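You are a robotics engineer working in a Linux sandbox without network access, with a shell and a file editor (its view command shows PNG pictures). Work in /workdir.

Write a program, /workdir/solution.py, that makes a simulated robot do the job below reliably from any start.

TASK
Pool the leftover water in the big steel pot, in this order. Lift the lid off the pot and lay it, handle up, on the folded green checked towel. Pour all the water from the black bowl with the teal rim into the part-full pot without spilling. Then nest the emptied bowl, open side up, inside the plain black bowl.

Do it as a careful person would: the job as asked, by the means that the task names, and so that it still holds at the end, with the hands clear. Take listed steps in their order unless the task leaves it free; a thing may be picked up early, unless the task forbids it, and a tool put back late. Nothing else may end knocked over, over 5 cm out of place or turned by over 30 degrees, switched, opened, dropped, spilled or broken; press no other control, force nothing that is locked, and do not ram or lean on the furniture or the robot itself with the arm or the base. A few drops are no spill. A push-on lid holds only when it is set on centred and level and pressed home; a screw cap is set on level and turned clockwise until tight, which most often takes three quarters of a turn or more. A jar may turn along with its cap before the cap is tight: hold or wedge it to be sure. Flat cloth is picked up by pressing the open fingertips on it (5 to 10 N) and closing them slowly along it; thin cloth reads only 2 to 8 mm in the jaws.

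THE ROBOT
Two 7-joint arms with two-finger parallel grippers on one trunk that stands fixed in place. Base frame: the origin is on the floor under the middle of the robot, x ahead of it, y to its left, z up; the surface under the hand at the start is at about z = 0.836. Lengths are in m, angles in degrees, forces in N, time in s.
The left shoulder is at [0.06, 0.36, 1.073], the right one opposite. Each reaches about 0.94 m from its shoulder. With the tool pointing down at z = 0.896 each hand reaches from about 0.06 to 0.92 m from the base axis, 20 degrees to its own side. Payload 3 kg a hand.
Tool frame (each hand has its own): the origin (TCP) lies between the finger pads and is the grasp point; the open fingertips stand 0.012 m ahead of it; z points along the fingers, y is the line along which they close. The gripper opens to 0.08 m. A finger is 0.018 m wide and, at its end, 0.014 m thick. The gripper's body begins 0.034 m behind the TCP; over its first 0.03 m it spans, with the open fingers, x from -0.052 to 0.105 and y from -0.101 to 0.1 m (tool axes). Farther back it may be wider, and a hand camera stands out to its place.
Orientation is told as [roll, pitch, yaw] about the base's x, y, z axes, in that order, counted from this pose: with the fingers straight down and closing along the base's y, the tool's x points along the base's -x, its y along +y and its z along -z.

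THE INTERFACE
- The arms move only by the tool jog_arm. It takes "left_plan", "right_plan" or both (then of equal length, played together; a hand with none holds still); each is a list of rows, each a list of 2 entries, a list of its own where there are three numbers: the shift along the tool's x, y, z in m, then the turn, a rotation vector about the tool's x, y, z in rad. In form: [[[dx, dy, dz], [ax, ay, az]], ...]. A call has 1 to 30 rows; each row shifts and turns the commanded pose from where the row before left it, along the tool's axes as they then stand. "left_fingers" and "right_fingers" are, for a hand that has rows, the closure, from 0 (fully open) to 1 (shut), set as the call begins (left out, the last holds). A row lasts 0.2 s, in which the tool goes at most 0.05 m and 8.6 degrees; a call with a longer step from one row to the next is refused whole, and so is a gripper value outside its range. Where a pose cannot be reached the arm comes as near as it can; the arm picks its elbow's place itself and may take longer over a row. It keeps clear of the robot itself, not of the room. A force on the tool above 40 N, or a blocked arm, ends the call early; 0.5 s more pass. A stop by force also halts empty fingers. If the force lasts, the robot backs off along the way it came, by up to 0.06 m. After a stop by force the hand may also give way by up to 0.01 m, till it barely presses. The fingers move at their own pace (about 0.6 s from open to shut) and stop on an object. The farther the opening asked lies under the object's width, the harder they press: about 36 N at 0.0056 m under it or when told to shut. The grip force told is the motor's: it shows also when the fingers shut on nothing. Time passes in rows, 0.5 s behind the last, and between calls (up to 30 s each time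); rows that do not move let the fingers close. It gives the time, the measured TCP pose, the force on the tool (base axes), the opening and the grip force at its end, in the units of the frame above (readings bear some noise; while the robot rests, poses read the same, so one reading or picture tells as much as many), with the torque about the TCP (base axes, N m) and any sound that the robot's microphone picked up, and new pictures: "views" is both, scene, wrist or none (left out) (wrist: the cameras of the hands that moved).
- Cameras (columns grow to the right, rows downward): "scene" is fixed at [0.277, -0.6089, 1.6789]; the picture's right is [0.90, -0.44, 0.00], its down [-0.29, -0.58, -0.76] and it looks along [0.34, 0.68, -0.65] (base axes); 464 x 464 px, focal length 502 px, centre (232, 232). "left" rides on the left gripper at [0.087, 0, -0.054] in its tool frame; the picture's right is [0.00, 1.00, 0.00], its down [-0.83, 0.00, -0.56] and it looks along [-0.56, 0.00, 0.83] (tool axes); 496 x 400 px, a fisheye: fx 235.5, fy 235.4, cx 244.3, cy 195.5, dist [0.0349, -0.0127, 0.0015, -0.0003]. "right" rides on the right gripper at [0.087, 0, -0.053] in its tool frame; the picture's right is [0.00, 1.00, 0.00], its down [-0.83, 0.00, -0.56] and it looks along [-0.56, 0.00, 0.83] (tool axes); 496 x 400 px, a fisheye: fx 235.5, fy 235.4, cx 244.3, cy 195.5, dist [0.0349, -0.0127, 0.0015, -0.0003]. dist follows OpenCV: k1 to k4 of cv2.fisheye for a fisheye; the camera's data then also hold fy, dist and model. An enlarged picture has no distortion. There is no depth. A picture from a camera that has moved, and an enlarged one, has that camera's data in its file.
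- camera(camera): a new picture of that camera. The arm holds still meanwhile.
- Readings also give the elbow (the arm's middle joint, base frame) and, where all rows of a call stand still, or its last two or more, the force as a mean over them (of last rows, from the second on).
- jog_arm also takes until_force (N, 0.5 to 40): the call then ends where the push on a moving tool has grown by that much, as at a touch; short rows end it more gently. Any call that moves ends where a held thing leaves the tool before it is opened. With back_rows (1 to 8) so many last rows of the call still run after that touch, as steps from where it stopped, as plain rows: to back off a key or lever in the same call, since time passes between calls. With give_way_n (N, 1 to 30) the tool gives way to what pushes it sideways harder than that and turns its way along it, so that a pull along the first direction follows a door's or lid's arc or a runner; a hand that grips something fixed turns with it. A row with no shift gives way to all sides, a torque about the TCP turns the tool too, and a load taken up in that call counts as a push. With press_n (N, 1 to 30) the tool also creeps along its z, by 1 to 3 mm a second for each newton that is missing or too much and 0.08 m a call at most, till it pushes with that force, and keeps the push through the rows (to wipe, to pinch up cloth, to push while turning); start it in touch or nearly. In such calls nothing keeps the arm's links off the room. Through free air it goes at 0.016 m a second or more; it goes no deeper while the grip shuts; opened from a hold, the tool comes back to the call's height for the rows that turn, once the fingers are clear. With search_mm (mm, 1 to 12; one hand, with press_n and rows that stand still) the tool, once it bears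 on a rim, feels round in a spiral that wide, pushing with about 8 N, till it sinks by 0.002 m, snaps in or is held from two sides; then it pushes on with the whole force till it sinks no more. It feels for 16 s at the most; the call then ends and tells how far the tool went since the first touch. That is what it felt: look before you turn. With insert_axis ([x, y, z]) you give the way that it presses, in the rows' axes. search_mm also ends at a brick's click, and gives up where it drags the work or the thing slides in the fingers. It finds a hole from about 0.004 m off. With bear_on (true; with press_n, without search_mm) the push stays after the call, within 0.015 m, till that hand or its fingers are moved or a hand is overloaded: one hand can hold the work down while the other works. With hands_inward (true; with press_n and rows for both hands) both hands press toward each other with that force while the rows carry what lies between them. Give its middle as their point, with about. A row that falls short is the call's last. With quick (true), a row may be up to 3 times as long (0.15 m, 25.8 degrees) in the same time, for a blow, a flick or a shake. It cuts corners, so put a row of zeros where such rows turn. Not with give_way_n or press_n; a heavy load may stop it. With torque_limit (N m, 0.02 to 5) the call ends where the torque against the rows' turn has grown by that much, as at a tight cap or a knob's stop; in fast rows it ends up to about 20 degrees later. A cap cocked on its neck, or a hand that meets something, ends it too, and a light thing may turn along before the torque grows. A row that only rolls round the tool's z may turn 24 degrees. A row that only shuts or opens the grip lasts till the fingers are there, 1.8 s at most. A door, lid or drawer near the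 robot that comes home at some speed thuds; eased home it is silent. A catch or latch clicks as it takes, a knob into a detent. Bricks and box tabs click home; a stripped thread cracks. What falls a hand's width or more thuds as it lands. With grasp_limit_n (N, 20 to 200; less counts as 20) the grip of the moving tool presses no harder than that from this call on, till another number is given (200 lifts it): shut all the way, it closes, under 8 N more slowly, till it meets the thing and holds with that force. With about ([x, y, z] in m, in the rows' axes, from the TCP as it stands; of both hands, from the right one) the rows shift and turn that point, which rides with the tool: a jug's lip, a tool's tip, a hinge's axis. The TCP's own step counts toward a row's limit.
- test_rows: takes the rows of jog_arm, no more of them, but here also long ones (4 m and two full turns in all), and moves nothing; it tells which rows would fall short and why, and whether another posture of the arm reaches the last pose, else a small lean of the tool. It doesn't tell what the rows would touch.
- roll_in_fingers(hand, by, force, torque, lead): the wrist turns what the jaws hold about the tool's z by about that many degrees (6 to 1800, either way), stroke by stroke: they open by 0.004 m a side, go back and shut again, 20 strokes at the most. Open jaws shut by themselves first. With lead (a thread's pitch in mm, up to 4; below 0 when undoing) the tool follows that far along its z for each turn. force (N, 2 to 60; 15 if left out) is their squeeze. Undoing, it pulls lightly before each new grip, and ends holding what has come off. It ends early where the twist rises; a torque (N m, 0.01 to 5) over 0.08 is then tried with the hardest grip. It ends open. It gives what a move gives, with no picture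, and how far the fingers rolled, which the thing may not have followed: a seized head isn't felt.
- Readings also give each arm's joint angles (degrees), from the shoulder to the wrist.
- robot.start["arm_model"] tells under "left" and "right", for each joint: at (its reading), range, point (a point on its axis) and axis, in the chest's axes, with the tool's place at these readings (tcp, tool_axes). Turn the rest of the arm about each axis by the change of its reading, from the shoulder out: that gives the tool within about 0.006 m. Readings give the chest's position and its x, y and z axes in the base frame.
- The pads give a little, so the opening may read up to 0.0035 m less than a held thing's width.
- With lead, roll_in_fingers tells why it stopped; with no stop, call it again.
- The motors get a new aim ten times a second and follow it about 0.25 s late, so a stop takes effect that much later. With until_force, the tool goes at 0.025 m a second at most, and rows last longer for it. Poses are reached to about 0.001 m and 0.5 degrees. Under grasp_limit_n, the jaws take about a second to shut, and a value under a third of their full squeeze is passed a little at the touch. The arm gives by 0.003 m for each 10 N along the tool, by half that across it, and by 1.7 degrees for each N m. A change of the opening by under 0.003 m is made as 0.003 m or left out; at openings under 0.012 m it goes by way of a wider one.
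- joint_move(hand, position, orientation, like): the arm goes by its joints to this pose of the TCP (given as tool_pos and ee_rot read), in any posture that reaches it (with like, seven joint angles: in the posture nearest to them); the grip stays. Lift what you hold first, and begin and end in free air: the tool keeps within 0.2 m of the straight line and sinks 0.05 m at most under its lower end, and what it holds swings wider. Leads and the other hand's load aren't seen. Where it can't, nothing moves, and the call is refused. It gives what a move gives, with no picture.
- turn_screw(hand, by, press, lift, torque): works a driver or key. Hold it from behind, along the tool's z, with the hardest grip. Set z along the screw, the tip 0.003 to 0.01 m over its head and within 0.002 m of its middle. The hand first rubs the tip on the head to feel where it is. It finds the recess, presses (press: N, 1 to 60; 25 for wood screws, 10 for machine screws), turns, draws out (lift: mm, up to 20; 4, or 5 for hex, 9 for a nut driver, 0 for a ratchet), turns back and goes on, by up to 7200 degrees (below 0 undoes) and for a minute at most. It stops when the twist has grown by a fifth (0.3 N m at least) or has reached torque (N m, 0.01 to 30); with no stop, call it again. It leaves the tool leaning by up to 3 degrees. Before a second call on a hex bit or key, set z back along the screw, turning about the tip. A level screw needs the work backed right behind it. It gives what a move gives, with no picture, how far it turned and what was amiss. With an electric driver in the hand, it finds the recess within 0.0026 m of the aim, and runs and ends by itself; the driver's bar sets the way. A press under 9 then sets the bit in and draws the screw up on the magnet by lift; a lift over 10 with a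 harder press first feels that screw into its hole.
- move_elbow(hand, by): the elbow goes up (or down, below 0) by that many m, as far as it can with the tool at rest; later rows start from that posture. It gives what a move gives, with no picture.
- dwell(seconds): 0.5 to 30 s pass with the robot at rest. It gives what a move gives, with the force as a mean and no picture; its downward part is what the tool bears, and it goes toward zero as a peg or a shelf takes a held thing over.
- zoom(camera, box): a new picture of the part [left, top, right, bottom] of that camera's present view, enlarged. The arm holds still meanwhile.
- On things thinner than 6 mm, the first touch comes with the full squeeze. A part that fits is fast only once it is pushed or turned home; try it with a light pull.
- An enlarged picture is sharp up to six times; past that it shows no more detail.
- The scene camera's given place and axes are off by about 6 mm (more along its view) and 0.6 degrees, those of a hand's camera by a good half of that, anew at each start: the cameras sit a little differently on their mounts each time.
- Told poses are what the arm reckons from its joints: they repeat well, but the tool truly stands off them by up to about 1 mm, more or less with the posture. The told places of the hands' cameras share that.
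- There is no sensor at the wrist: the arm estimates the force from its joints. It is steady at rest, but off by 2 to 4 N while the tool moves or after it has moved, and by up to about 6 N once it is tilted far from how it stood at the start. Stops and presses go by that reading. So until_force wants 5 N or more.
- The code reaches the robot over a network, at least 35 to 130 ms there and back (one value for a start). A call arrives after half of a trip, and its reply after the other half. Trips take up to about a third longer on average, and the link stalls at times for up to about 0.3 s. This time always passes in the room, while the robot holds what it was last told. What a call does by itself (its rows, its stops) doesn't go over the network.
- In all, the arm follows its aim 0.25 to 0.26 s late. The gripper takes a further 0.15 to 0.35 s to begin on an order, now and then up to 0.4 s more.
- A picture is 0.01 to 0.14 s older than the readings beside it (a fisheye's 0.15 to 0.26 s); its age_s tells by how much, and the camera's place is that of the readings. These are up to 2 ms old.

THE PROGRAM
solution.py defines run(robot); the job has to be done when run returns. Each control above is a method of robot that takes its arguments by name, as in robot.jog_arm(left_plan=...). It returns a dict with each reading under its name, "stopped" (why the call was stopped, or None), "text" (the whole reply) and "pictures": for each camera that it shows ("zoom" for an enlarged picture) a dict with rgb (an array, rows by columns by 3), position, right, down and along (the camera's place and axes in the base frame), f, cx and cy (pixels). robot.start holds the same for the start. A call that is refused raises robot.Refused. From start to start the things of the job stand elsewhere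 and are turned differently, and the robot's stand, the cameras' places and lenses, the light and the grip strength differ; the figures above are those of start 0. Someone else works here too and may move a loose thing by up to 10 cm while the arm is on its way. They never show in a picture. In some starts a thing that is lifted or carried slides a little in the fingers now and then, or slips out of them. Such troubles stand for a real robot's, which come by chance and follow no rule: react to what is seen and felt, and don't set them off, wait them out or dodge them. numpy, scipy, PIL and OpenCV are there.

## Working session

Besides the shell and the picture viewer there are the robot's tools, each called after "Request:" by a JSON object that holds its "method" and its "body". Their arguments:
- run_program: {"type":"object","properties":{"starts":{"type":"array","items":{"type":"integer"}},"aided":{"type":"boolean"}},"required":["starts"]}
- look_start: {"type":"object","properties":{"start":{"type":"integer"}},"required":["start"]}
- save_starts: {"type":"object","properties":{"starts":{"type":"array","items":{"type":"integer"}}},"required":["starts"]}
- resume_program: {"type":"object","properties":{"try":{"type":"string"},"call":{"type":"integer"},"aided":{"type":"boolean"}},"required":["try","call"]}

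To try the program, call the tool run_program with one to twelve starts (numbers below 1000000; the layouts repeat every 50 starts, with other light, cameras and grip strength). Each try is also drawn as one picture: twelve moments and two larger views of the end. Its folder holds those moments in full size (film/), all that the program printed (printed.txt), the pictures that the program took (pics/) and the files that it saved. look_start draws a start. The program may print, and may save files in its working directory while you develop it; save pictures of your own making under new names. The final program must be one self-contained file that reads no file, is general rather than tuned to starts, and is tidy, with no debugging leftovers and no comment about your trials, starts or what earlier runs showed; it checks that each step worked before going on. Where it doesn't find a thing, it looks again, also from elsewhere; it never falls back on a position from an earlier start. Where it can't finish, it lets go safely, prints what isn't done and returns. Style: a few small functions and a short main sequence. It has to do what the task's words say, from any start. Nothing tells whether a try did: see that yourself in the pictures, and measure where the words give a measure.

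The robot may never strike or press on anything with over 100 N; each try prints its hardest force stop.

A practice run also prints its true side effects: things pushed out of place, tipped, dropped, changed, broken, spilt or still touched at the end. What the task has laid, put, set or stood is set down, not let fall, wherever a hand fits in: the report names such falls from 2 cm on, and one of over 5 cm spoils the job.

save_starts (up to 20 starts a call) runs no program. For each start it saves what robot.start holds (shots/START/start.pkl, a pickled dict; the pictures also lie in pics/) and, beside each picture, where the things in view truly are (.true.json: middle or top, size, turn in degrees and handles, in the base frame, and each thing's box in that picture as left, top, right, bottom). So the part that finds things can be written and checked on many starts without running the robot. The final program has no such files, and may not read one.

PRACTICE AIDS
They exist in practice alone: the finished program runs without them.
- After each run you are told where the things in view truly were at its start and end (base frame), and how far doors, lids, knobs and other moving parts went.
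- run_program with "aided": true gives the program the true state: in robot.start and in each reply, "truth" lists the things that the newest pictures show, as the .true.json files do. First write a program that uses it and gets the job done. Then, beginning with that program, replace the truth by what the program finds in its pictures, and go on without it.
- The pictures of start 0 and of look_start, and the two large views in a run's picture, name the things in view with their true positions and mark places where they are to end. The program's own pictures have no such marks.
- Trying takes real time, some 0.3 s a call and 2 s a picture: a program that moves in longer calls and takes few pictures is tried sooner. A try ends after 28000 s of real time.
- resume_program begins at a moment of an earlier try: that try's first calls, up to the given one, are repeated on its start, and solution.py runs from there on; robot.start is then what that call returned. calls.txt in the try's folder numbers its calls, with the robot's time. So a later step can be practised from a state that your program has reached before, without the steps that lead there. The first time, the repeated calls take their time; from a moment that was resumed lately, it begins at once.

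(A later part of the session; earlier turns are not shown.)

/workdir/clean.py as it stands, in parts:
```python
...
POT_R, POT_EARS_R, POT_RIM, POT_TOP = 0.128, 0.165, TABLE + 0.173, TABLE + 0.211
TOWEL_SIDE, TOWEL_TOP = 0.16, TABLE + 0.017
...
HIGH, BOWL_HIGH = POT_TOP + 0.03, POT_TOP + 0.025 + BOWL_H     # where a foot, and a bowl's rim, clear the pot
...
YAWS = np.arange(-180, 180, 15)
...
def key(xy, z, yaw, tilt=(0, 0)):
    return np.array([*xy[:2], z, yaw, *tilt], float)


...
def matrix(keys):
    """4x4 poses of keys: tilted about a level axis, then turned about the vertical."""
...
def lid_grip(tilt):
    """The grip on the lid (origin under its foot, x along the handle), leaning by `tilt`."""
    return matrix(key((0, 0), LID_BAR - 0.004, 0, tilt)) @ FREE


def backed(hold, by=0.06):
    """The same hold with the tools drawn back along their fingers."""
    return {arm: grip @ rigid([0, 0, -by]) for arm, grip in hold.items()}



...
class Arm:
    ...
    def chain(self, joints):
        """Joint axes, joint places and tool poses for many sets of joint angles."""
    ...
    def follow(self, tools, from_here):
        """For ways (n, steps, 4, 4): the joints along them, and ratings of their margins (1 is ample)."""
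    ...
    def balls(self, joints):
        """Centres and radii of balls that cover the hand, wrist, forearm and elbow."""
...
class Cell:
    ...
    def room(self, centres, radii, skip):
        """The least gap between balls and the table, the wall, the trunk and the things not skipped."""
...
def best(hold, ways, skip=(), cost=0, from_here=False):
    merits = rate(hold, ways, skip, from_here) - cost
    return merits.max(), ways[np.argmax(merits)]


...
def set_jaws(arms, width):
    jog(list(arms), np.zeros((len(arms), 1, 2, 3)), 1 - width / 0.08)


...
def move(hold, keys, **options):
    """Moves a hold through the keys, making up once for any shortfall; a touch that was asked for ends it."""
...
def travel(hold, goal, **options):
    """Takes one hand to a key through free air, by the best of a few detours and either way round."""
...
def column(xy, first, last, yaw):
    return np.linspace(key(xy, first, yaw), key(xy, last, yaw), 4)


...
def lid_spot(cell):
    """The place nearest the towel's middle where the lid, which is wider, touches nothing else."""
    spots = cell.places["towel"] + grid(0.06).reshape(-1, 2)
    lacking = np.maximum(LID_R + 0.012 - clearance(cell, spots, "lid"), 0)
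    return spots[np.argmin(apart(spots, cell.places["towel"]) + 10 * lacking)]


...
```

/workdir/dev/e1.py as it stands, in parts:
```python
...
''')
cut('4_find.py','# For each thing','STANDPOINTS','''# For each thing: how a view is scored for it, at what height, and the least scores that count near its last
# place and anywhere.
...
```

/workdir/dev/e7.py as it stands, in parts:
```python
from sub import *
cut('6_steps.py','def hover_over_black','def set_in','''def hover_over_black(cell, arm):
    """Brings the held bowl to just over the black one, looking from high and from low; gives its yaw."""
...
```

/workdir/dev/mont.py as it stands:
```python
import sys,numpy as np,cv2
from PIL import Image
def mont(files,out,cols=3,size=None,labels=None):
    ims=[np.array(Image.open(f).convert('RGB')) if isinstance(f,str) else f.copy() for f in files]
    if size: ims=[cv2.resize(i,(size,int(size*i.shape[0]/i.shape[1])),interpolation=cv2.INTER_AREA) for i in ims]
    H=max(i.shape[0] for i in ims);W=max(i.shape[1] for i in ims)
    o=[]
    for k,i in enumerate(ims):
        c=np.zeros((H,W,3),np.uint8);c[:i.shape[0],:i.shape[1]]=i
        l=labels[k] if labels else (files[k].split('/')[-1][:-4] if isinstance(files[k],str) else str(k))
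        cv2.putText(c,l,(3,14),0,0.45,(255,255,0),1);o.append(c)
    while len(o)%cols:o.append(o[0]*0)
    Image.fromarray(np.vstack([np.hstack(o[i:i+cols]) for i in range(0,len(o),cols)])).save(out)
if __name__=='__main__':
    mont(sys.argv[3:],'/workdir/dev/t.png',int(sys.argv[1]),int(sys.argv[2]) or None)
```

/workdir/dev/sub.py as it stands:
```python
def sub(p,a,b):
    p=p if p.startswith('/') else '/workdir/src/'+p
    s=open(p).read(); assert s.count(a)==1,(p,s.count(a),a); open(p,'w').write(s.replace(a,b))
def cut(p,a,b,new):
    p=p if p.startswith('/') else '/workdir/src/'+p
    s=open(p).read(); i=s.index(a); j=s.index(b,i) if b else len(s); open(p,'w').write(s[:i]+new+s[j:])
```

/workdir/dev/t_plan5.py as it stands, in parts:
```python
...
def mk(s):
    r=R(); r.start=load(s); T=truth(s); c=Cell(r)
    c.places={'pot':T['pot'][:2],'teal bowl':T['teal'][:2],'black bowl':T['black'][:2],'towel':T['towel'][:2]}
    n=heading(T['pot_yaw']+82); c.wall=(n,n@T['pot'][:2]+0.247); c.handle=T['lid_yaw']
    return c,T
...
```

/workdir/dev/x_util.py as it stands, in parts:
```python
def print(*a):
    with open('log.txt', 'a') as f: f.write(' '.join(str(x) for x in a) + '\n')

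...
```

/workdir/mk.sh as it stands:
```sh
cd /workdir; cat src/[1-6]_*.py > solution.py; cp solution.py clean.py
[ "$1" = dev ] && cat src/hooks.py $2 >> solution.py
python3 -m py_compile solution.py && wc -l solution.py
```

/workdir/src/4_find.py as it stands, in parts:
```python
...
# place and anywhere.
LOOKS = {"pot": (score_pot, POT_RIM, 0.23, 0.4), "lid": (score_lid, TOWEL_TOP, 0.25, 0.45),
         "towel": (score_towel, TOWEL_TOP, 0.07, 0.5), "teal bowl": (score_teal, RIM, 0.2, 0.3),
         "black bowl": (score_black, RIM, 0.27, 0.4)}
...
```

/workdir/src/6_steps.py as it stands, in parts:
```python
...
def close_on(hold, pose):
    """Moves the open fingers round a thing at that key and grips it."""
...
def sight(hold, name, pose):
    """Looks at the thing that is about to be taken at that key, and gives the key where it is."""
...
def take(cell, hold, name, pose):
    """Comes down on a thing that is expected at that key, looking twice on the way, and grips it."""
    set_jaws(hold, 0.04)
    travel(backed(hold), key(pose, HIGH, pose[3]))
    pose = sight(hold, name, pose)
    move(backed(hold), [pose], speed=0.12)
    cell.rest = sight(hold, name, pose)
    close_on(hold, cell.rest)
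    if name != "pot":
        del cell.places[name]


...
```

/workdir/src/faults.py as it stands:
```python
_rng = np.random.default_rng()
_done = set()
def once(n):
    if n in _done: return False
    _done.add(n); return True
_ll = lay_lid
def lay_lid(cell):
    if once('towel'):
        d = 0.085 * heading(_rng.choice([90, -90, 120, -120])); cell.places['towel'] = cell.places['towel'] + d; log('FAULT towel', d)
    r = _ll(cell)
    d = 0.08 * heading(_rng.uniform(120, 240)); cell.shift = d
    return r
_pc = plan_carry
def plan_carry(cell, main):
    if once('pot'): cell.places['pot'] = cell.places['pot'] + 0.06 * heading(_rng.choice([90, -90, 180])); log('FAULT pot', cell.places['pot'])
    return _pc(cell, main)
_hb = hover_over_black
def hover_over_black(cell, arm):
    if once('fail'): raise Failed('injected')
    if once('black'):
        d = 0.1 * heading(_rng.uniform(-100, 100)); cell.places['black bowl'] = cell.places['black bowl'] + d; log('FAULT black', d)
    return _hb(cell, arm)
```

```bash
cd /workdir && grep -hE 'see [0-9]+ towel' runs/027_*/log.txt runs/029_*/log.txt runs/030_*/log.txt | grep -vE '\[[^]]* [^]]* [^]]* [^]]*\] \[' | cut -c1-100; grep -hE 'see [0-9]+ lid' runs/027_*/log.txt runs/029_*/log.txt | grep -vE '\[[^]]* [^]]* [^]]* [^]]*\] \[' | cut -c1-100
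```

```text
  see 25 towel False [0.] [0.552 0.424] err [  9. -21.] 
  see 24 towel False [0.] [0.604 0.356] err [-96. -21.] 
  see 24 towel False [0.] [0.606 0.306] err [-9. -6.] 
  see 24 towel False [0.] [0.66 0.35] err [-14.   1.] 
  see 25 towel False [0.] [0.59  0.102] err [ -9. -35.] 
  see 25 towel False [-0.] [0.62  0.356] err [-44. -32.] 
  see 24 towel False [-0.] [0.632 0.406] err [-56.  -1.] 
  see 63 towel False [0.] [0.524 0.17 ] err [ -1. -14.] 
  see 25 towel False [-0.] [0.514 0.426] err [-57. -22.] 
  see 24 towel False [0.] [0.442 0.326] err [-19.  11.] 
  see 25 towel False [-0.] [0.67  0.272] err [-50. -17.] 
  see 24 towel False [0.] [0.426 0.042] err [-169. -120.] 
  see 24 towel False [0.] [0.524 0.168] err [ -1. -16.] 
  see 24 towel False [0.] [0.588 0.29 ] err [ 29. -23.] 
  see 24 towel False [0.] [0.668 0.19 ] err [ -2. -19.] 
  see 24 towel False [0.] [0.576 0.176] err [-14. -14.] 
  see 25 towel False [0.] [0.614 0.416] err [-68. -22.] 
  see 24 towel False [0.] [0.606 0.208] err [-26. -30.] 
  see 25 towel False [-0.] [0.68 0.41] err [-46. -28.] 
  see 24 towel False [0.] [0.596 0.268] err [-44. -20.] 
  see 25 towel False [0.] [0.618 0.212] err [-64. -13.] 
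  see 24 towel False [0.] [0.596 0.36 ] err [-11.  12.] 
  see 24 towel False [0.02] [0.599 0.163] err [4. 1.] 
  see 25 towel True [0.08] [0.542 0.447] err [-1.  2.] 
  see 72 towel False [0.] [0.558 0.409] err [ 15. -36.] 
  see 24 towel True [0.15] [0.57  0.449] err [-1.  1.] 
  see 24 towel False [0.] [0.429 0.246] err [-203.    8.] 
  see 25 lid True [0.86] [0.541 0.443] err [-1. -3.] handle -1/0.0
  see 24 lid True [0.87] [0.658 0.375] err [-2. -0.] handle -19/-15.0
  see 24 lid True [0.87] [0.622 0.311] err [-3. -3.] handle -0/0.0
  see 24 lid True [0.9] [0.659 0.342] err [-3. -4.] handle -3/0.0
  see 25 lid True [0.88] [0.603 0.134] err [-2. -3.] handle 15/15.0
  see 25 lid True [0.88] [0.662 0.388] err [-6. -4.] handle -2/0.0
  see 24 lid True [0.86] [0.666 0.408] err [ 0. -0.] handle -1/0.0
  see 63 lid True [0.8] [0.522 0.19 ] err [-5. -4.] handle 74/-105.0
  see 25 lid True [0.89] [0.567 0.446] err [ 4. -0.] handle -0/0.0
  see 24 lid True [0.83] [0.457 0.31 ] err [ 1. -0.] handle -18/-15.0
  see 25 lid True [0.88] [0.711 0.294] err [-3. -1.] handle 17/15.0
  see 24 lid True [0.71] [0.603 0.163] err [ 4. -5.] handle 46/-135.0
  see 24 lid True [0.82] [0.514 0.185] err [-5. -4.] handle 75/-105.0
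  see 24 lid True [0.9] [0.571 0.301] err [ 3. -2.] handle -18/-15.0
  see 24 lid True [0.88] [0.659 0.214] err [-5.  2.] handle 17/-165.0
  see 24 lid True [0.89] [0.589 0.192] err [ 6. -0.] handle -3/0.0
  see 25 lid True [0.87] [0.66  0.433] err [-6. -4.] handle -20/-15.0
  see 24 lid True [0.89] [0.636 0.238] err [-1.  3.] handle -20/-15.0
  see 25 lid True [0.88] [0.708 0.43 ] err [-0.  0.] handle 31/30.0
  see 24 lid True [0.87] [0.634 0.282] err [-1. -3.] handle -19/-15.0
  see 25 lid True [0.89] [0.666 0.228] err [ 3. -0.] handle 14/15.0
  see 24 lid True [0.88] [0.604 0.343] err [ 1. -4.] handle -19/-15.0
```

```bash
cd /workdir/dev && python3 - <<'E'
from sub import *
sub('6_steps.py','''    """Comes down on a thing that is expected at that key, looking twice on the way, and grips it."""
    set_jaws(hold, 0.04)
    travel(backed(hold), key(pose, HIGH, pose[3]))
    pose = sight(hold, name, pose)
    move(backed(hold), [pose], speed=0.12)
    cell.rest = sight(hold, name, pose)
    close_on(hold, cell.rest)
''','''    """Comes down on a thing that is expected at that key, looking for it on the way, and grips it."""
    set_jaws(hold, 0.04)
    travel(backed(hold), key(pose, HIGH, pose[3]))
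    cell.rest = sight(hold, name, pose)
    if name == "teal bowl":     # unlike the lid, it fits the picture from close by too
        move(backed(hold), [cell.rest], speed=0.12)
        cell.rest = sight(hold, name, cell.rest)
    close_on(hold, cell.rest)
''')
sub('4_find.py','"towel": (score_towel, TOWEL_TOP, 0.07, 0.5)','"towel": (score_towel, TOWEL_TOP, 0.012, 0.5)')
sub('4_find.py','(score_pot, POT_RIM, 0.23, 0.4), "lid": (score_lid, TOWEL_TOP, 0.25, 0.45)','(score_pot, POT_RIM, 0.27, 0.4), "lid": (score_lid, TOWEL_TOP, 0.35, 0.45)')
E
cd .. && bash mk.sh dev src/faults.py
```

```text
1017 solution.py
```

Request:
{"method": "run_program", "body": {"starts": [5,73,61,50], "aided": true}}

```text
start 5: the program ran to its end; ended at 329 s after 125 calls; force stops 0; side effects: none; picture: runs/031_start5/film.png
truly, at the start (base frame, m): pot lid middle [0.562, -0.218, 1.026], turned -130.0 degrees; folded tea towel middle [0.595, 0.162, 0.844], turned 48.0 degrees; plastic bowl middle [0.281, -0.097, 0.869], turned -95.0 degrees; stock pot middle [0.562, -0.218, 0.942], turned -82.0 degrees; black bowl top [0.297, 0.228, 0.84], turned -37.0 degrees
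truly, at the end (base frame, m): pot lid middle [0.6, 0.155, 0.87], turned -45.0 degrees; plastic bowl middle [0.291, 0.224, 0.877], turned -140.0 degrees; stock pot middle [0.562, -0.218, 0.942], turned -82.0 degrees; black bowl top [0.291, 0.224, 0.84], turned -28.0 degrees; rag bag middle [0.62, 0.72, 0.962], turned -70.0 degrees
lay_lid: the lid does not lie amid the towel; trying again
nest_bowl: injected; trying again

start 73: the program ran to its end; ended at 371 s after 138 calls; force stops 0; side effects: none; picture: runs/031_start73/film.png
truly, at the start (base frame, m): pot lid middle [0.562, -0.118, 1.026], turned -130.0 degrees; folded tea towel middle [0.571, 0.448, 0.844], turned 93.0 degrees; plastic bowl middle [0.3, 0.124, 0.869], turned -170.0 degrees; stock pot middle [0.562, -0.118, 0.942], turned -82.0 degrees; black bowl top [0.292, 0.545, 0.84], turned -22.0 degrees
truly, at the end (base frame, m): pot lid middle [0.569, 0.447, 0.87], turned -30.0 degrees; plastic bowl middle [0.292, 0.545, 0.882], turned -78.0 degrees; stock pot middle [0.562, -0.118, 0.942], turned -82.0 degrees; black bowl top [0.292, 0.543, 0.84], turned -24.0 degrees; plastic bowl middle [0.292, 0.543, 0.869], turned -24.0 degrees
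lay_lid: the lid does not lie amid the towel; trying again
lay_lid: what was held has left the fingers; trying again
nest_bowl: injected; trying again

start 61: the program ran to its end; ended at 85 s after 27 calls; force stops 0; side effects: none; picture: runs/031_start61/film.png
truly, at the start (base frame, m): pot lid middle [0.597, -0.269, 1.026], turned -175.0 degrees; folded tea towel middle [0.878, 0.016, 0.844], turned 64.0 degrees; plastic bowl middle [0.499, -0.015, 0.869], turned 136.0 degrees; stock pot middle [0.597, -0.269, 0.942], turned -127.0 degrees; black bowl top [0.725, 0.244, 0.84], turned -52.0 degrees
truly, at the end (base frame, m): pot lid middle [0.88, -0.072, 0.869], turned 0.0 degrees; folded tea towel middle [0.878, 0.016, 0.844], turned 64.0 degrees; plastic bowl middle [0.499, -0.015, 0.869], turned 136.0 degrees; stock pot middle [0.587, -0.272, 0.942], turned -123.0 degrees; black bowl top [0.725, 0.244, 0.84], turned -52.0 degrees
lay_lid: stopped in row 13 (right hand): the arm was blocked (hand on something outside); the commanded pose is now the measured one; trying again
Not done: lay_lid, pour_water, nest_bowl (stopped in row 2 (right hand): the arm was blocked (hand on something outside); the commanded pose is now the measured one)

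start 50: the program ran to its end; ended at 246 s after 95 calls; force stops 0; side effects: none; picture: runs/031_start50/film.png
truly, at the start (base frame, m): pot lid middle [0.612, -0.068, 1.026], turned -130.0 degrees; folded tea towel middle [0.613, 0.269, 0.844], turned 51.0 degrees; plastic bowl middle [0.363, 0.285, 0.869], turned 5.0 degrees; stock pot middle [0.612, -0.068, 0.942], turned -82.0 degrees; black bowl top [0.493, 0.526, 0.84], turned -26.0 degrees
truly, at the end (base frame, m): pot lid middle [0.607, 0.242, 0.87], turned -30.0 degrees; folded tea towel middle [0.613, 0.269, 0.844], turned 51.0 degrees; plastic bowl middle [0.491, 0.533, 0.877], turned 16.0 degrees; stock pot middle [0.612, -0.068, 0.942], turned -82.0 degrees; black bowl top [0.491, 0.533, 0.84], turned -29.0 degrees; plastic bowl middle [0.491, 0.533, 0.869], turned -29.0 degrees
nest_bowl: injected; trying again
```

```bash
cd /workdir && cut -c1-260 runs/031_start61/log.txt; cat runs/031_start61/calls.txt | cut -c1-160 | tail -16; ls runs/031_start61 runs/031_start61/film
```

```text
  see 7 towel True [0.88 0.83 0.93 0.22] [0.874 0.016] err [-4. -0.] 
  see 7 teal bowl True [0.81 0.8  0.88 0.86] [ 0.501 -0.017] err [ 2. -2.] 
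  see 7 black bowl True [0.76 0.67 0.4  0.3 ] [0.734 0.237] err  
  see 7 lid False [0.22 0.25 0.2  0.27] [ 0.653 -0.368] err [ 56. -99.] handle 0/-175.0
  see 7 pot True [0.68 0.81 0.17 0.36] [ 0.587 -0.27 ] err [-10.  -1.] handle 7/-175.0
survey 7 wall -45 0.254 45s
FAULT towel [ 0.    -0.085]
plan_lid ['right'] [  0. -30.] [  0.587  -0.27    1.009 187.387   0.      0.   ] [ 0.874 -0.069  0.853  0.     0.     0.   ] 1.0s
  see 12 pot True [0.48] [ 0.603 -0.267] err [6. 2.] handle 2/-175.0
close_on 15 r p[ 0.603 -0.267  1.035] F[-0.8, 1.1, 0.6] w0.0067 q[42, 27, -41, 92, 16, 98, -185]
   ! 19 jog_arm stopped in row 13 (right hand): the arm was blocked (hand on something outside); the commanded pose is now the measured one []
FAILED in lower stopped in row 13 (right hand): the arm was blocked (hand on something outside); the commanded pose is now the measured one
FAILED in lay_lid stopped in row 13 (right hand): the arm was blocked (hand on something outside); the commanded pose is now the measured one
   ! 20 jog_arm stopped in row 2 (right hand): the arm was blocked (hand on something outside); the commanded pose is now the measured one []
FAILED in lower stopped in row 2 (right hand): the arm was blocked (hand on something outside); the commanded pose is now the measured one
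lower 22 r p[ 0.875 -0.07   0.878] F[-2.0, 0.9, 0.4] w0.0067 q[48, 77, -55, 55, 56, 41, 4]
12 44.5 s camera
13 46.6 s jog_arm
14 50.0 s jog_arm
15 51.3 s jog_arm
16 54.1 s jog_arm
17 58.8 s jog_arm
18 63.4 s jog_arm
19 66.5 s jog_arm
20 67.7 s jog_arm
21 68.8 s jog_arm
22 71.8 s jog_arm
23 73.1 s jog_arm
24 75.7 s jog_arm
25 76.8 s jog_arm
26 78.8 s jog_arm
27 84.8 s jog_arm
runs/031_start61:
calls.txt
film
film.png
log.txt
pics
printed.txt
solution.py

runs/031_start61/film:
00_0s.png
01_6s.png
02_33s.png
03_40s.png
04_47s.png
05_54s.png
06_54s.png
07_63s.png
08_69s.png
09_76s.png
10_85s.png
11_85s.png
```

View /workdir/runs/031_start61/film.png

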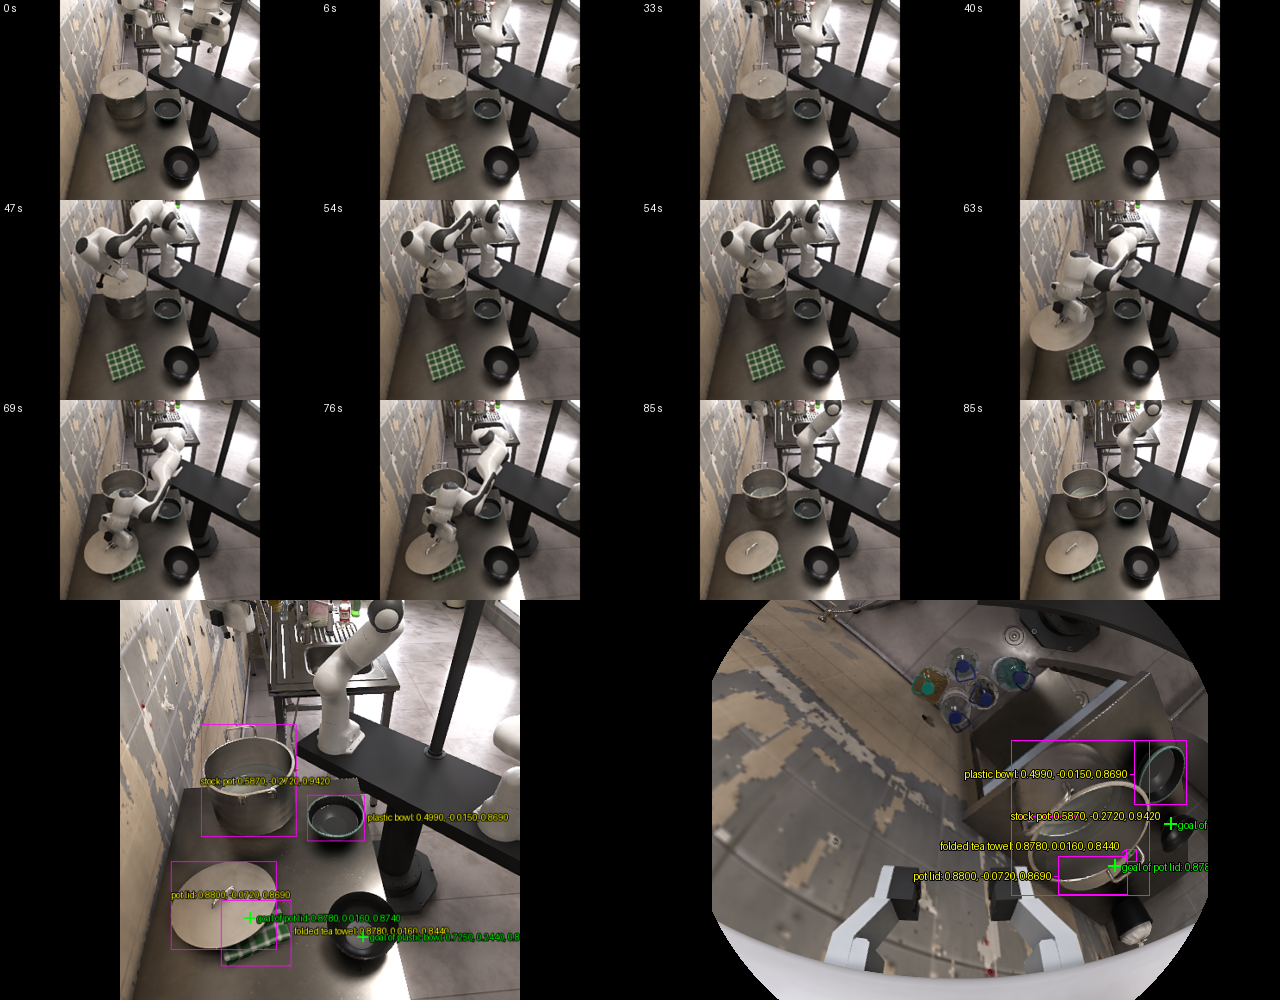

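```bash
cd /workdir/dev && cat t_plan5.py | head -60; cat common.py; ls ../shots | tr '\n' ' '
```

```text
import sys,time; sys.path.insert(0,'/workdir/dev')
from common import *
exec(open('/workdir/clean.py').read())
np.set_printoptions(precision=2,suppress=True,linewidth=200)
class R: pass
def mk(s):
    r=R(); r.start=load(s); T=truth(s); c=Cell(r)
    c.places={'pot':T['pot'][:2],'teal bowl':T['teal'][:2],'black bowl':T['black'][:2],'towel':T['towel'][:2]}
    n=heading(T['pot_yaw']+82); c.wall=(n,n@T['pot'][:2]+0.247); c.handle=T['lid_yaw']
    return c,T
if __name__=='__main__':
  for s in map(int,sys.argv[1:]) if sys.argv[1:] else range(0,40):
    c,T=mk(s); t=c.places; t0=time.time()
    t['lid']=lid_spot(c); m=c.arm_for('black bowl'); h=c.other(m)
    p=plan_carry(c,m); hold=p[1]; w=p[2]
    parts=[rate(hold,[w[:4]],['teal bowl'])[0],rate(backed(hold),[w[:1]],['teal bowl'])[0],rate(hold,[w[3:]],['teal bowl'])[0],rate(hold,[w[-1:]])[0],rate(backed({h:hold[h]},.08),[w[-1:]])[0]]
    print(f'{s:2d}',m.side[0],'%.2f %d %d y%d>%d %s at %s'%(p[0],*[round(g[1,0]) for g in hold.values()],w[0,3],w[-1,3],np.array(parts),w[0,:2]-t['teal bowl']),flush=True)
import json,pickle,numpy as np
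def load(s): return pickle.load(open(f'/workdir/shots/{s}/start.pkl','rb'))
def truth(s):
    L=[]
    for c in ('scene','left','right'):
        L+=json.load(open(f'/workdir/shots/{s}/pics/000_{c}.true.json'))['things']
    T={}
    for t in L:
        if t['name']=='black bowl': T['black']=np.array(t['top'])
    for t in L:
        n=t['name']
        if n=='pot lid': T['lid']=np.array(t['centre']);T['lid_yaw']=t['yaw']
        if n=='stock pot': T['pot']=np.array(t['centre']);T['pot_yaw']=t['yaw']
        if n=='folded tea towel': T['towel']=np.array(t['centre']);T['towel_yaw']=t['yaw']
        if n=='plastic bowl' and np.linalg.norm(np.array(t['centre'][:2])-T['black'][:2])>0.02: T['teal']=np.array(t['centre'])
    return T
import cv2
from PIL import Image
def project(p,P):
    d=np.asarray(P,float)-p['position']
    x,y,z=d@np.asarray(p['right']),d@np.asarray(p['down']),d@np.asarray(p['along'])
    if p.get('model')=='fisheye':
        r=np.hypot(x,y)+1e-12; t=np.arctan2(r,z); k=p['dist']
        td=t*(1+k[0]*t**2+k[1]*t**4+k[2]*t**6+k[3]*t**8)
        return np.stack([p['cx']+p['f']*td*x/r,p['cy']+p['fy']*td*y/r],-1)
    return np.stack([p['cx']+p['f']*x/z,p['cy']+p['f']*y/z],-1)
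def topview(p,z,x0,x1,y0,y1,res=0.002):
    xs=np.arange(x1,x0,-res); ys=np.arange(y1,y0,-res)
    X,Y=np.meshgrid(xs,ys,indexing='ij')
    uv=project(p,np.stack([X,Y,X*0+z],-1)).astype(np.float32)
    return cv2.remap(p['rgb'],uv[...,0],uv[...,1],cv2.INTER_LINEAR)
def pic(path):
    path=path[:-4] if path.endswith('.png') else path
    j=json.load(open(path+'.json')); j=j.get('camera',j) if isinstance(j.get('camera'),dict) else j
    j['rgb']=np.array(Image.open(path+'.png').convert('RGB')); return j
def ray(p,uv):
    uv=np.asarray(uv,float); x=(uv[...,0]-p['cx'])/p['f']; y=(uv[...,1]-p['cy'])/p.get('fy',p['f'])
    if p.get('model')=='fisheye':
        td=np.hypot(x,y)+1e-12; t=td.copy(); k=p['dist']
        for _ in range(8): t=td/(1+k[0]*t**2+k[1]*t**4+k[2]*t**6+k[3]*t**8)
        x,y,z=x/td*np.sin(t),y/td*np.sin(t),np.cos(t)
    else: z=np.ones_like(x)
    return x[...,None]*np.array(p['right'])+y[...,None]*np.array(p['down'])+z[...,None]*np.array(p['along'])
def onplane(p,uv,z):
    d=ray(p,uv); o=np.array(p['position']); return o+d*((z-o[2])/d[...,2:3])
0 1 10 11 12 13 14 15 16 17 18 19 2 20 21 22 23 24 25 26 27 28 29 3 30 31 32 33 34 35 36 37 38 39 4 5 6 7 8 9 
```

```bash
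cd /workdir && python3 dev/mont.py 2 640 runs/031_start61/film/07_63s.png runs/031_start61/film/08_69s.png
```

```text
(no output)
```

View /workdir/dev/t.png

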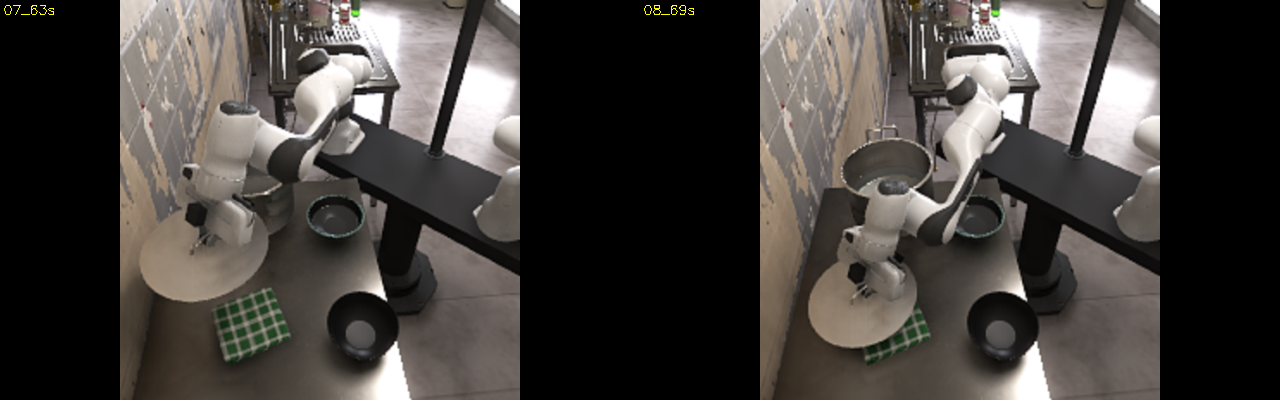

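```bash
cd /workdir/dev && cat > t_61.py <<'E'
from t_plan5 import *
c,T=mk(11)
print(c.places, c.wall)
R_=c.arms[1]; L_=c.arms[0]
q=np.array([[48,77,-55,55,56,41,4.]])
ce,ra=R_.balls(q)
print(R_.chain(q)[1][0]); print(R_.chain(q)[2][0][:3,3])
for k in range(len(ra)): 
    g=c.room(ce[:,k:k+1],ra[k:k+1],['lid'])[0]
    if g<0.05: print(k,ce[0,k],ra[k],'%.3f'%g)
for tw in (T['towel'][:2], np.array([0.874,-0.069])):
    c.places['towel']=tw
    place=c.places['pot']; z=POT_RIM
    takes = [column(place, z, HIGH + 0.06, c.handle + flip) for flip in (0, 180)]
    lays = [column(lid_spot(c), TOWEL_TOP, HIGH + 0.06, yaw) for yaw in YAWS]
    print('spot',lid_spot(c))
    for arm, tilt in itertools.product(c.arms, [(0, 0), (0, 15), (0, -15), (0, -30), (15, 0), (-15, 0)]):
        hold = {arm: lid_grip(tilt)}
        (taken, take), (laid, lay) = best(hold, takes, ['pot']), best(hold, lays, ["lid"])
        course,_=arm.follow(matrix(lay[None])@hold[arm],False)
        print(arm.side,tilt,'%.2f %.2f'%(taken,laid),take[0,3],lay[0,3],course[0,0].round())
E
python3 t_61.py
```

```text
{'pot': array([ 0.6 , -0.27]), 'teal bowl': array([ 0.5 , -0.01]), 'black bowl': array([0.72, 0.24]), 'towel': array([0.88, 0.02])} (array([ 0.71, -0.71]), np.float64(0.8593544725075501))
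[[ 0.06 -0.36  1.07]
 [ 0.06 -0.36  1.07]
 [ 0.27 -0.13  1.14]
 [ 0.32 -0.17  1.1 ]
 [ 0.7  -0.08  1.01]
 [ 0.7  -0.08  1.01]
 [ 0.83 -0.07  0.96]]
[ 0.88 -0.07  0.88]
20 [ 0.88 -0.1   0.88] 0.008 0.033
21 [ 0.88 -0.05  0.88] 0.008 0.034
22 [ 0.77 -0.07  0.88] 0.028 0.021
25 [ 0.78 -0.08  1.05] 0.06 0.039
26 [ 0.75 -0.08  1.09] 0.06 0.035
27 [ 0.7  -0.08  1.01] 0.09 -0.042
28 [ 0.6  -0.1   1.03] 0.085 -0.084
29 [ 0.51 -0.12  1.06] 0.07 -0.061
30 [ 0.42 -0.15  1.08] 0.07 -0.009
spot [0.88 0.02]
left (0, 0) -11.12 -11.12 5.0 0.0 [23. 69. -0. 37.  0. 71. 23.]
left (0, 15) -10.86 -11.12 -175.0 15.0 [19. 69.  4. 35.  4. 84. 36.]
left (0, -15) -10.81 -11.12 5.0 0.0 [25. 69. -3. 42. -3. 55. 26.]
left (0, -30) -2.63 -10.34 5.0 -15.0 [24. 70. -1. 44. -6. 36. 12.]
left (15, 0) -10.53 -11.12 -175.0 0.0 [28. 69. -7. 36. -6. 78. 26.]
left (-15, 0) -10.47 -11.12 5.0 15.0 [18. 69.  6. 40.  7. 61. 32.]
right (0, 0) 1.02 -11.12 5.0 30.0 [25. 69. -0. 37.  0. 71. -5.]
right (0, 15) 1.03 -11.12 5.0 30.0 [25. 69. -1. 35. -0. 87. -5.]
right (0, -15) 1.00 -11.12 5.0 30.0 [24. 69.  1. 41.  1. 53. -6.]
right (0, -30) 0.90 -10.64 -175.0 30.0 [24. 78.  1. 30.  3. 42. -8.]
right (15, 0) 1.02 -11.12 5.0 30.0 [ 19.  70.   7.  37.   7.  73. -10.]
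right (-15, 0) 1.02 -11.12 5.0 30.0 [30. 70. -7. 37. -7. 70. -0.]
spot [ 0.87 -0.07]
left (0, 0) -11.12 -11.12 5.0 0.0 [28. 69. -0. 36.  0. 71. 28.]
left (0, 15) -10.86 -11.12 -175.0 0.0 [25. 69.  3. 35.  3. 85. 27.]
left (0, -15) -10.81 -11.12 5.0 0.0 [31. 70. -4. 39. -3. 56. 31.]
left (0, -30) -2.63 -11.07 5.0 -30.0 [28. 90.  1.  9.  1. 50. -3.]
left (15, 0) -10.53 -11.12 -175.0 0.0 [33. 70. -6. 35. -5. 79. 31.]
left (-15, 0) -10.47 -11.12 5.0 0.0 [23. 70.  7. 38.  7. 64. 23.]
right (0, 0) 1.02 -11.12 5.0 15.0 [20. 68. -0. 38.  0. 72.  5.]
right (0, 15) 1.03 -10.88 5.0 -180.0 [  21.   70.   -1.   38.   -5.   57. -157.]
right (0, -15) 1.00 -10.83 5.0 15.0 [20. 79. -0. 23. -1. 63.  5.]
right (0, -30) 0.90 -4.24 -175.0 0.0 [ 22.  62.  -2.  58. -16.  32.  33.]
right (15, 0) 1.02 -10.85 5.0 -45.0 [18. 69.  2. 40.  6. 57. 61.]
right (-15, 0) 1.02 -10.84 5.0 90.0 [ 21.  71.  -2.  38.  -4.  57. -67.]
```

```bash
cd /workdir && ls -d runs/*_start11; for d in $(ls -d runs/*_start11 | tail -2); do cut -c1-220 $d/log.txt | head -40; done
```

```text
runs/006_start11
runs/024_start11
runs/025_start11
  see 7 black bowl True [0.74 0.62 0.43 0.22] [0.728 0.242] err  
  see 7 teal bowl True [0.76 0.72 0.84 0.78] [ 0.498 -0.021] err [-1. -6.] 
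  see 7 lid False [0.22 0.17 0.19 0.26] [ 0.646 -0.378] err [  49. -109.] handle 0/-175.0
  see 7 pot True [0.65 0.81 0.15 0.38] [ 0.59  -0.272] err [-7. -3.] handle 9/-175.0
  see 7 towel True [0.91 0.82 0.93 0.19] [0.874 0.014] err [-4. -2.] 
survey 7 wall -45 0.244 67s
plan_lid ['left'] [  0. -30.] [ 0.59  -0.272  1.009  8.523  0.     0.   ] [  0.874   0.014   0.853 -30.      0.      0.   ] 0.9s
  poor travel 0.11 [ 0.411  0.03   1.176  0.511  0.025 46.922] [ 0.495 -0.111  1.13   4.25   0.013 25.025] [ 0.59  -0.272  1.077  8.523  0.     0.   ]
  see 11 pot True [0.45] [ 0.594 -0.271] err [-3. -2.] handle 7/-175.0
  see 13 pot True [0.31] [ 0.594 -0.271] err [-3. -2.] handle -2/-175.0
close_on 16 l p[ 0.594 -0.271  1.035] F[-1.5, 1.3, 1.0] w0.0067 q[50, 47, 7, 60, -34, 58, 66]
  poor travel -0.13 [ 0.59  -0.239  1.077 -4.116  0.041  0.   ] [  0.565  -0.007   1.077 -16.195   0.022   0.   ] [  0.874   0.014   1.077 -30.      0.      0.   ]
   ! 19 jog_arm  ['left hand out of reach, approached as far as the arm can: row 15 (row 15: the arm is stretched; short by 0.003 m and 0.0 degrees)']
lower 21 l p[0.87  0.014 0.878] F[-0.3, -0.8, -1.3] w0.0067 q[18, 68, 8, 50, -5, 32, -7]
release 23 l p[0.844 0.029 0.93 ] F[0.6, -1.1, -1.4] w0.0398 q[16, 53, 9, 69, -5, 28, -6]
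  see 25 lid True [0.54] [0.873 0.012] err [ 0. -0.] handle -32/150.0
DONE lay_lid 25 clock 67.4 47s lid [0.873, 0.012, 0.87] t0 towel [0.878, 0.016, 0.844] t0 teal [0.499, -0.015, 0.869] t0 black [0.725, 0.244, 0.869] t0
plan_carry 0.17 [1, -1] [ 0.498 -0.021  0.901  0.     0.     0.   ] [ 0.666 -0.23   1.137 90.    -0.    -0.   ] 3.6s
  see 29 teal bowl True [0.79] [ 0.5   -0.011] err [1. 4.] 
  see 31 teal bowl True [0.71] [ 0.5   -0.012] err [1. 3.] 
close_on 34 l p[ 0.57  -0.011  0.876] F[-1.0, -1.9, 1.2] w0.0056 q[13, 43, 24, 87, -3, 74, -54]
close_on 39 r p[ 0.424 -0.011  0.885] F[-3.0, -0.1, -1.1] w0.0084 q[-9, 15, 54, 141, -89, 34, 30]
   ! 44 jog_arm stopped in row 13 (right hand): the arm was blocked; the commanded pose is now the measured one []
FAILED in release stopped in row 13 (right hand): the arm was blocked; the commanded pose is now the measured one
FAILED in pour_water stopped in row 13 (right hand): the arm was blocked; the commanded pose is now the measured one
lower 48 l p[ 0.571 -0.011  0.877] F[0.1, 0.2, -1.4] w0.0054 q[13, 43, 24, 87, -2, 74, -54]
  see 61 black bowl True [0.58 0.41 0.27 0.79] [0.728 0.246] err [3. 2.] 
  see 61 teal bowl True [0.91 0.81 0.87 0.8 ] [ 0.492 -0.014] err [-7. -5.] 
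  see 61 lid True [0.84 0.31 0.2  0.87] [0.868 0.013] err [-5.  1.] handle -29/150.0
  see 61 pot True [0.16 0.49 0.18 0.22] [ 0.585 -0.276] err [-12.  -7.] handle -29/-127.0
  see 61 towel False [0. 0. 0. 0.] [ 0.386 -0.49 ] err [-492. -506.] 
survey 61 wall -45 0.244 23s
plan_carry 0.31 [1, -1] [ 0.492 -0.014  0.901  0.     0.     0.   ] [ 0.657 -0.234  1.137 90.    -0.    -0.   ] 2.2s
  see 65 teal bowl True [0.79] [ 0.501 -0.005] err [2. 4.] 
  see 67 teal bowl True [0.7] [ 0.501 -0.006] err [2. 3.] 
close_on 70 l p[ 0.572 -0.006  0.876] F[-0.2, -0.8, 1.9] w0.0048 q[5, 45, 34, 88, -10, 74, -50]
close_on 75 r p[ 0.425 -0.006  0.886] F[-1.4, 0.4, -0.7] w0.0069 q[-62, -27, 109, 147, -35, 2, -2]
release 80 r p[ 0.658 -0.354  1.187] F[-0.2, -0.5, -0.7] w0.0298 q[41, 16, -60, 92, 47, 93, -202]
  see 7 teal bowl True [0.76 0.72 0.84 0.77] [ 0.497 -0.021] err [-2. -6.] 
  see 7 black bowl True [0.74 0.62 0.42 0.21] [0.728 0.242] err  
  see 7 pot True [0.65 0.81 0.15 0.37] [ 0.59  -0.272] err [-7. -3.] handle 9/-175.0
  see 7 towel True [0.92 0.86 0.94 0.19] [0.872 0.016] err [-6. -0.] 
  see 7 lid False [0.22 0.17 0.2  0.25] [ 0.647 -0.378] err [  50. -109.] handle 9/-175.0
survey 7 wall -45 0.244 58s
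plan_lid ['left'] [  0. -30.] [ 0.59  -0.272  1.009  8.523  0.     0.   ] [  0.872   0.016   0.853 -30.      0.      0.   ] 0.9s
  poor travel 0.11 [ 0.411  0.03   1.176  0.514  0.05  46.898] [ 0.506 -0.131  1.123  4.785  0.023 21.886] [ 0.59  -0.272  1.077  8.523  0.     0.   ]
  see 11 pot True [0.45] [ 0.594 -0.271] err [-3. -2.] handle 8/-175.0
  see 13 pot True [0.27] [ 0.592 -0.272] err [-5. -3.] handle 5/-175.0
close_on 16 l p[ 0.593 -0.272  1.034] F[-0.4, 0.1, 0.1] w0.0067 q[53, 50, 3, 55, -32, 63, 71]
  poor travel -0.07 [ 0.61  -0.254  1.077  2.51   0.041 -0.   ] [  0.75   -0.11    1.077 -14.829   0.019  -0.   ] [  0.872   0.016   1.077 -30.      0.      0.   ]
lower 20 l p[0.873 0.016 0.878] F[-0.2, -1.0, -0.9] w0.0067 q[18, 68, 8, 49, -4, 33, -8]
release 22 l p[0.846 0.031 0.93 ] F[0.2, -0.5, -1.2] w0.0398 q[16, 54, 9, 68, -4, 29, -7]
  see 24 lid True [0.58] [0.875 0.014] err [-2. -0.] handle -33/150.0
  see 24 towel False [0.] [0.774 0.05 ] err [-104.   34.] 
DONE lay_lid 24 clock 64.3 62s lid [0.877, 0.014, 0.87] t0 towel [0.878, 0.016, 0.844] t0 teal [0.499, -0.015, 0.869] t0 black [0.725, 0.244, 0.869] t0
plan_carry 0.82 [1, -1] [ 0.497 -0.021  0.901  0.     0.     0.   ] [ 0.592 -0.189  1.137 60.     0.    -0.   ] 3.2s
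  see 28 teal bowl True [0.78] [ 0.5   -0.011] err [1. 4.] 
  see 30 teal bowl True [0.7] [ 0.5   -0.012] err [1. 3.] 
close_on 33 l p[ 0.57  -0.013  0.876] F[0.2, -0.6, 2.8] w0.0056 q[13, 43, 25, 87, -3, 74, -54]
close_on 38 r p[ 0.424 -0.012  0.884] F[-2.6, -1.3, -1.3] w0.0084 q[-10, 15, 54, 141, -89, 34, 31]
release 43 r p[ 0.532 -0.295  1.188] F[-0.8, -1.2, -0.7] w0.0298 q[50, -36, -43, 136, 4, 49, -144]
  see 44 pot True [0.43] [ 0.599 -0.274] err [ 2. -5.] handle -33/-127.0
  rim [ 0.59  -0.191  1.137 60.    -1.617  0.518] 0.68 off [-3. -2.  0.  0. -2.  0.] teal [0.593, -0.19, 1.101] t1 black [0.725, 0.244, 0.869] t0
  rim [  0.6    -0.274   1.174 104.957 -76.299 -43.096] 0.62 off [ 1.  0. -1.  0.  1.  1.] teal [0.623, -0.247, 1.175] t89 black [0.725, 0.244, 0.869] t0
DONE pour_water 52 clock 146.1 179s lid [0.877, 0.014, 0.87] t0 towel [0.878, 0.016, 0.844] t0 teal [0.66, -0.211, 1.103] t3 black [0.725, 0.244, 0.869] t0
plan_nest 105.0
  see 54 black bowl True [0.73] [0.725 0.242] err [-0. -2.] 
  rim [  0.727   0.244   1.138 105.034  -0.78   -1.339] 0.71 off [-1.  1.  1.  0. -1. -2.] teal [0.73, 0.247, 1.103] t3 black [0.725, 0.244, 0.869] t0
lower 56 l p[0.71  0.314 0.915] F[-0.4, -0.2, 1.7] w0.0051 q[0, 27, 1, 106, 20, 46, 3]
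release 58 l p[0.709 0.316 0.925] F[-0.8, 0.1, 0.1] w0.0123 q[0, 26, 1, 106, 20, 46, 3]
  rim [  0.727   0.238   0.923 105.105  -2.797  -5.784] 0.88 off [ 2. -7. -1.  0. -3.  3.] teal [0.73, 0.243, 0.886] t7 black [0.728, 0.24, 0.869] t0
  rim [ 0.724  0.235  0.915  0.     0.311 -0.552] 1.00 off [-1. -7.  4.  0.  0. -1.] teal [0.728, 0.239, 0.877] t0 black [0.728, 0.239, 0.869] t0
DONE nest_bowl 67 clock 173.8 46s lid [0.877, 0.014, 0.87] t0 towel [0.878, 0.016, 0.844] t0 teal [0.728, 0.239, 0.877] t0 black [0.728, 0.239, 0.869] t0
```

```bash
cd /workdir/dev && cat > t_61.py <<'E'
from t_plan5 import *
c,T=mk(11)
R_=c.arms[1]; L_=c.arms[0]
print(L_.range)
for x in (0.84,0.85,0.86,0.87,0.878):
  for tilt in ((0,-30),(0,-20),(0,-38)):
    for yaw in (-30,-15):
        lay=column(np.array([x,0.016]), TOWEL_TOP, HIGH + 0.06, yaw)
        tools=matrix(lay[None])@lid_grip(tilt)
        course,m=L_.follow(tools,False)
        ce,ra=L_.balls(course[0])
        miss=np.linalg.norm(L_.chain(course[0])[2][:,:3,3]-tools[0,:,:3,3],axis=1)
        print(x,tilt,yaw,course[0,0].round(),m[0],miss*1000,c.room(ce,ra,['lid'])/0.02)
q=np.array([[18,68,8,49,-4,33,-8.]]); print(L_.chain(q)[2][0])
E
python3 t_61.py
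```

```text
[[-164.  164.]
 [ -99.   99.]
 [-164.  164.]
 [   6.  174.]
 [-164.  164.]
 [ -33.  179.]
 [-209.  119.]]
0.84 (0, -30) -30 [ 23.  58.   1.  67.   6.  25. -11.] [1.26 1.64 1.6  0.76] [0.01 0.   0.   0.03] [1.1  4.7  5.64 7.8 ]
0.84 (0, -30) -15 [25. 58. -1. 67. -8. 26. 16.] [1.28 1.66 1.58 0.73] [0.01 0.   0.   0.03] [1.1  4.47 5.45 7.78]
0.84 (0, -20) -30 [23. 63.  0. 53.  3. 44. -8.] [  1.17   1.09   0.28 -10.4 ] [ 0.03  0.02  0.18 24.58] [1.75 5.09 5.8  7.56]
0.84 (0, -20) -15 [24. 63. -0. 53. -4. 44. 12.] [  1.16   1.07   0.24 -10.77] [ 0.03  0.02  0.21 24.64] [1.75 4.72 5.7  7.54]
0.84 (0, -38) -30 [ 22.  57.   3.  73.  10.  12. -16.] [0.61 0.98 1.46 1.59] [0.01 0.   0.   0.  ] [0.34 4.24 5.51 8.33]
0.84 (0, -38) -15 [ 26.  57.  -4.  73. -13.  13.  22.] [0.65 1.01 1.49 1.57] [0.01 0.   0.   0.  ] [0.34 4.32 5.26 8.19]
0.85 (0, -30) -30 [ 23.  61.   1.  62.   6.  27. -12.] [1.36 1.66 1.34 0.13] [0.01 0.01 0.01 0.33] [1.1  4.75 5.91 7.39]
0.85 (0, -30) -15 [24. 61. -1. 62. -8. 28. 15.] [1.38 1.65 1.32 0.07] [0.01 0.01 0.01 0.44] [1.1  4.77 5.75 7.36]
0.85 (0, -20) -30 [23. 67.  0. 46.  3. 47. -9.] [  0.8    0.68  -1.18 -15.47] [ 0.06  0.06  6.32 30.31] [1.75 5.37 5.97 7.2 ]
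0.85 (0, -20) -15 [24. 67. -0. 46. -4. 47. 11.] [  0.79   0.67  -1.4  -15.59] [ 0.06  0.06  6.7  30.72] [1.75 5.03 5.87 7.19]
0.85 (0, -38) -30 [ 22.  59.   2.  69.  10.  14. -16.] [0.71 1.06 1.54 1.34] [0.01 0.   0.   0.01] [0.34 4.3  5.78 8.11]
0.85 (0, -38) -15 [ 25.  59.  -3.  69. -12.  15.  20.] [0.73 1.09 1.57 1.32] [0.01 0.   0.   0.01] [0.34 4.61 5.56 8.09]
0.86 (0, -30) -30 [ 23.  63.   1.  57.   6.  30. -12.] [ 1.36  1.41  1.02 -2.13] [0.02 0.01 0.02 7.88] [1.1  4.83 6.19 7.12]
0.86 (0, -30) -15 [24. 64. -1. 57. -7. 30. 14.] [ 1.35  1.4   1.01 -2.39] [0.02 0.01 0.02 8.25] [1.1  5.09 6.06 7.12]
0.86 (0, -20) -30 [23. 74.  0. 34.  3. 53. -8.] [  0.19  -0.05  -5.41 -17.56] [ 0.36  1.2  19.17 42.68] [1.75 5.5  6.03 7.68]
0.86 (0, -20) -15 [24. 74. -0. 33. -3. 53. 10.] [  0.17  -0.06  -5.47 -17.59] [ 0.39  1.35 19.52 42.96] [1.75 5.34 5.95 7.69]
0.86 (0, -38) -30 [ 22.  62.   2.  65.  10.  16. -16.] [0.81 1.15 1.63 1.04] [0.01 0.   0.   0.01] [0.34 4.38 6.07 7.87]
0.86 (0, -38) -15 [ 25.  62.  -3.  65. -11.  17.  19.] [0.83 1.17 1.65 1.02] [0.01 0.   0.   0.01] [0.34 4.91 5.88 7.86]
0.87 (0, -30) -30 [ 22.  67.   1.  51.   6.  33. -12.] [ 1.05  1.1   0.6  -5.67] [ 0.04  0.02  0.06 21.08] [1.1  4.93 6.49 7.67]
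0.87 (0, -30) -15 [24. 67. -1. 51. -7. 33. 13.] [ 1.04  1.1   0.58 -5.69] [ 0.04  0.02  0.06 21.41] [1.1  5.41 6.39 7.69]
0.87 (0, -20) -30 [22. 80.  1. 22.  2. 57. -8.] [ -2.52  -4.   -11.38 -23.86] [ 8.08 10.64 23.81 47.63] [1.76 5.34 6.24 7.12]
0.87 (0, -20) -15 [24. 80. -1. 22. -2. 57. 10.] [ -2.63  -4.05 -11.37 -23.91] [ 8.22 10.86 24.05 47.97] [1.76 5.52 6.15 7.11]
0.87 (0, -38) -30 [ 22.  64.   2.  60.  10.  18. -16.] [0.92 1.25 1.42 0.63] [0.02 0.01 0.01 0.05] [0.34 4.49 6.36 7.58]
0.87 (0, -38) -15 [ 24.  64.  -2.  60. -11.  19.  18.] [0.93 1.27 1.42 0.61] [0.02 0.01 0.01 0.05] [0.34 5.08 6.21 7.57]
0.878 (0, -30) -30 [ 22.  70.   1.  45.   6.  36. -12.] [  0.73   0.8   -0.04 -11.27] [ 0.08  0.05  0.99 22.84] [1.1  5.03 6.71 7.33]
0.878 (0, -30) -15 [24. 70. -1. 44. -6. 36. 12.] [  0.72   0.79  -0.04 -11.16] [ 0.08  0.05  1.06 23.18] [1.1  5.68 6.64 7.35]
0.878 (0, -20) -30 [22. 69.  1. 42.  2. 48. -9.] [ -5.25  -6.02 -12.29 -24.03] [20.28 22.34 34.35 56.49] [1.79 5.08 6.26 7.73]
0.878 (0, -20) -15 [24. 69. -1. 42. -2. 48. 10.] [ -5.27  -6.06 -12.32 -24.05] [20.4  22.41 34.41 56.53] [1.79 5.6  6.21 7.74]
0.878 (0, -38) -30 [ 22.  66.   2.  56.   9.  21. -16.] [1.03 1.35 1.19 0.03] [0.02 0.01 0.01 0.58] [0.34 4.59 6.61 7.24]
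0.878 (0, -38) -15 [ 24.  66.  -2.  56. -10.  21.  17.] [1.03 1.35 1.19 0.01] [0.02 0.01 0.01 0.64] [0.34 5.08 6.48 7.23]
[[-0.75  0.5   0.44  0.88]
 [ 0.43  0.87 -0.25  0.02]
 [-0.51  0.   -0.86  0.88]
 [ 0.    0.    0.    1.  ]]
```

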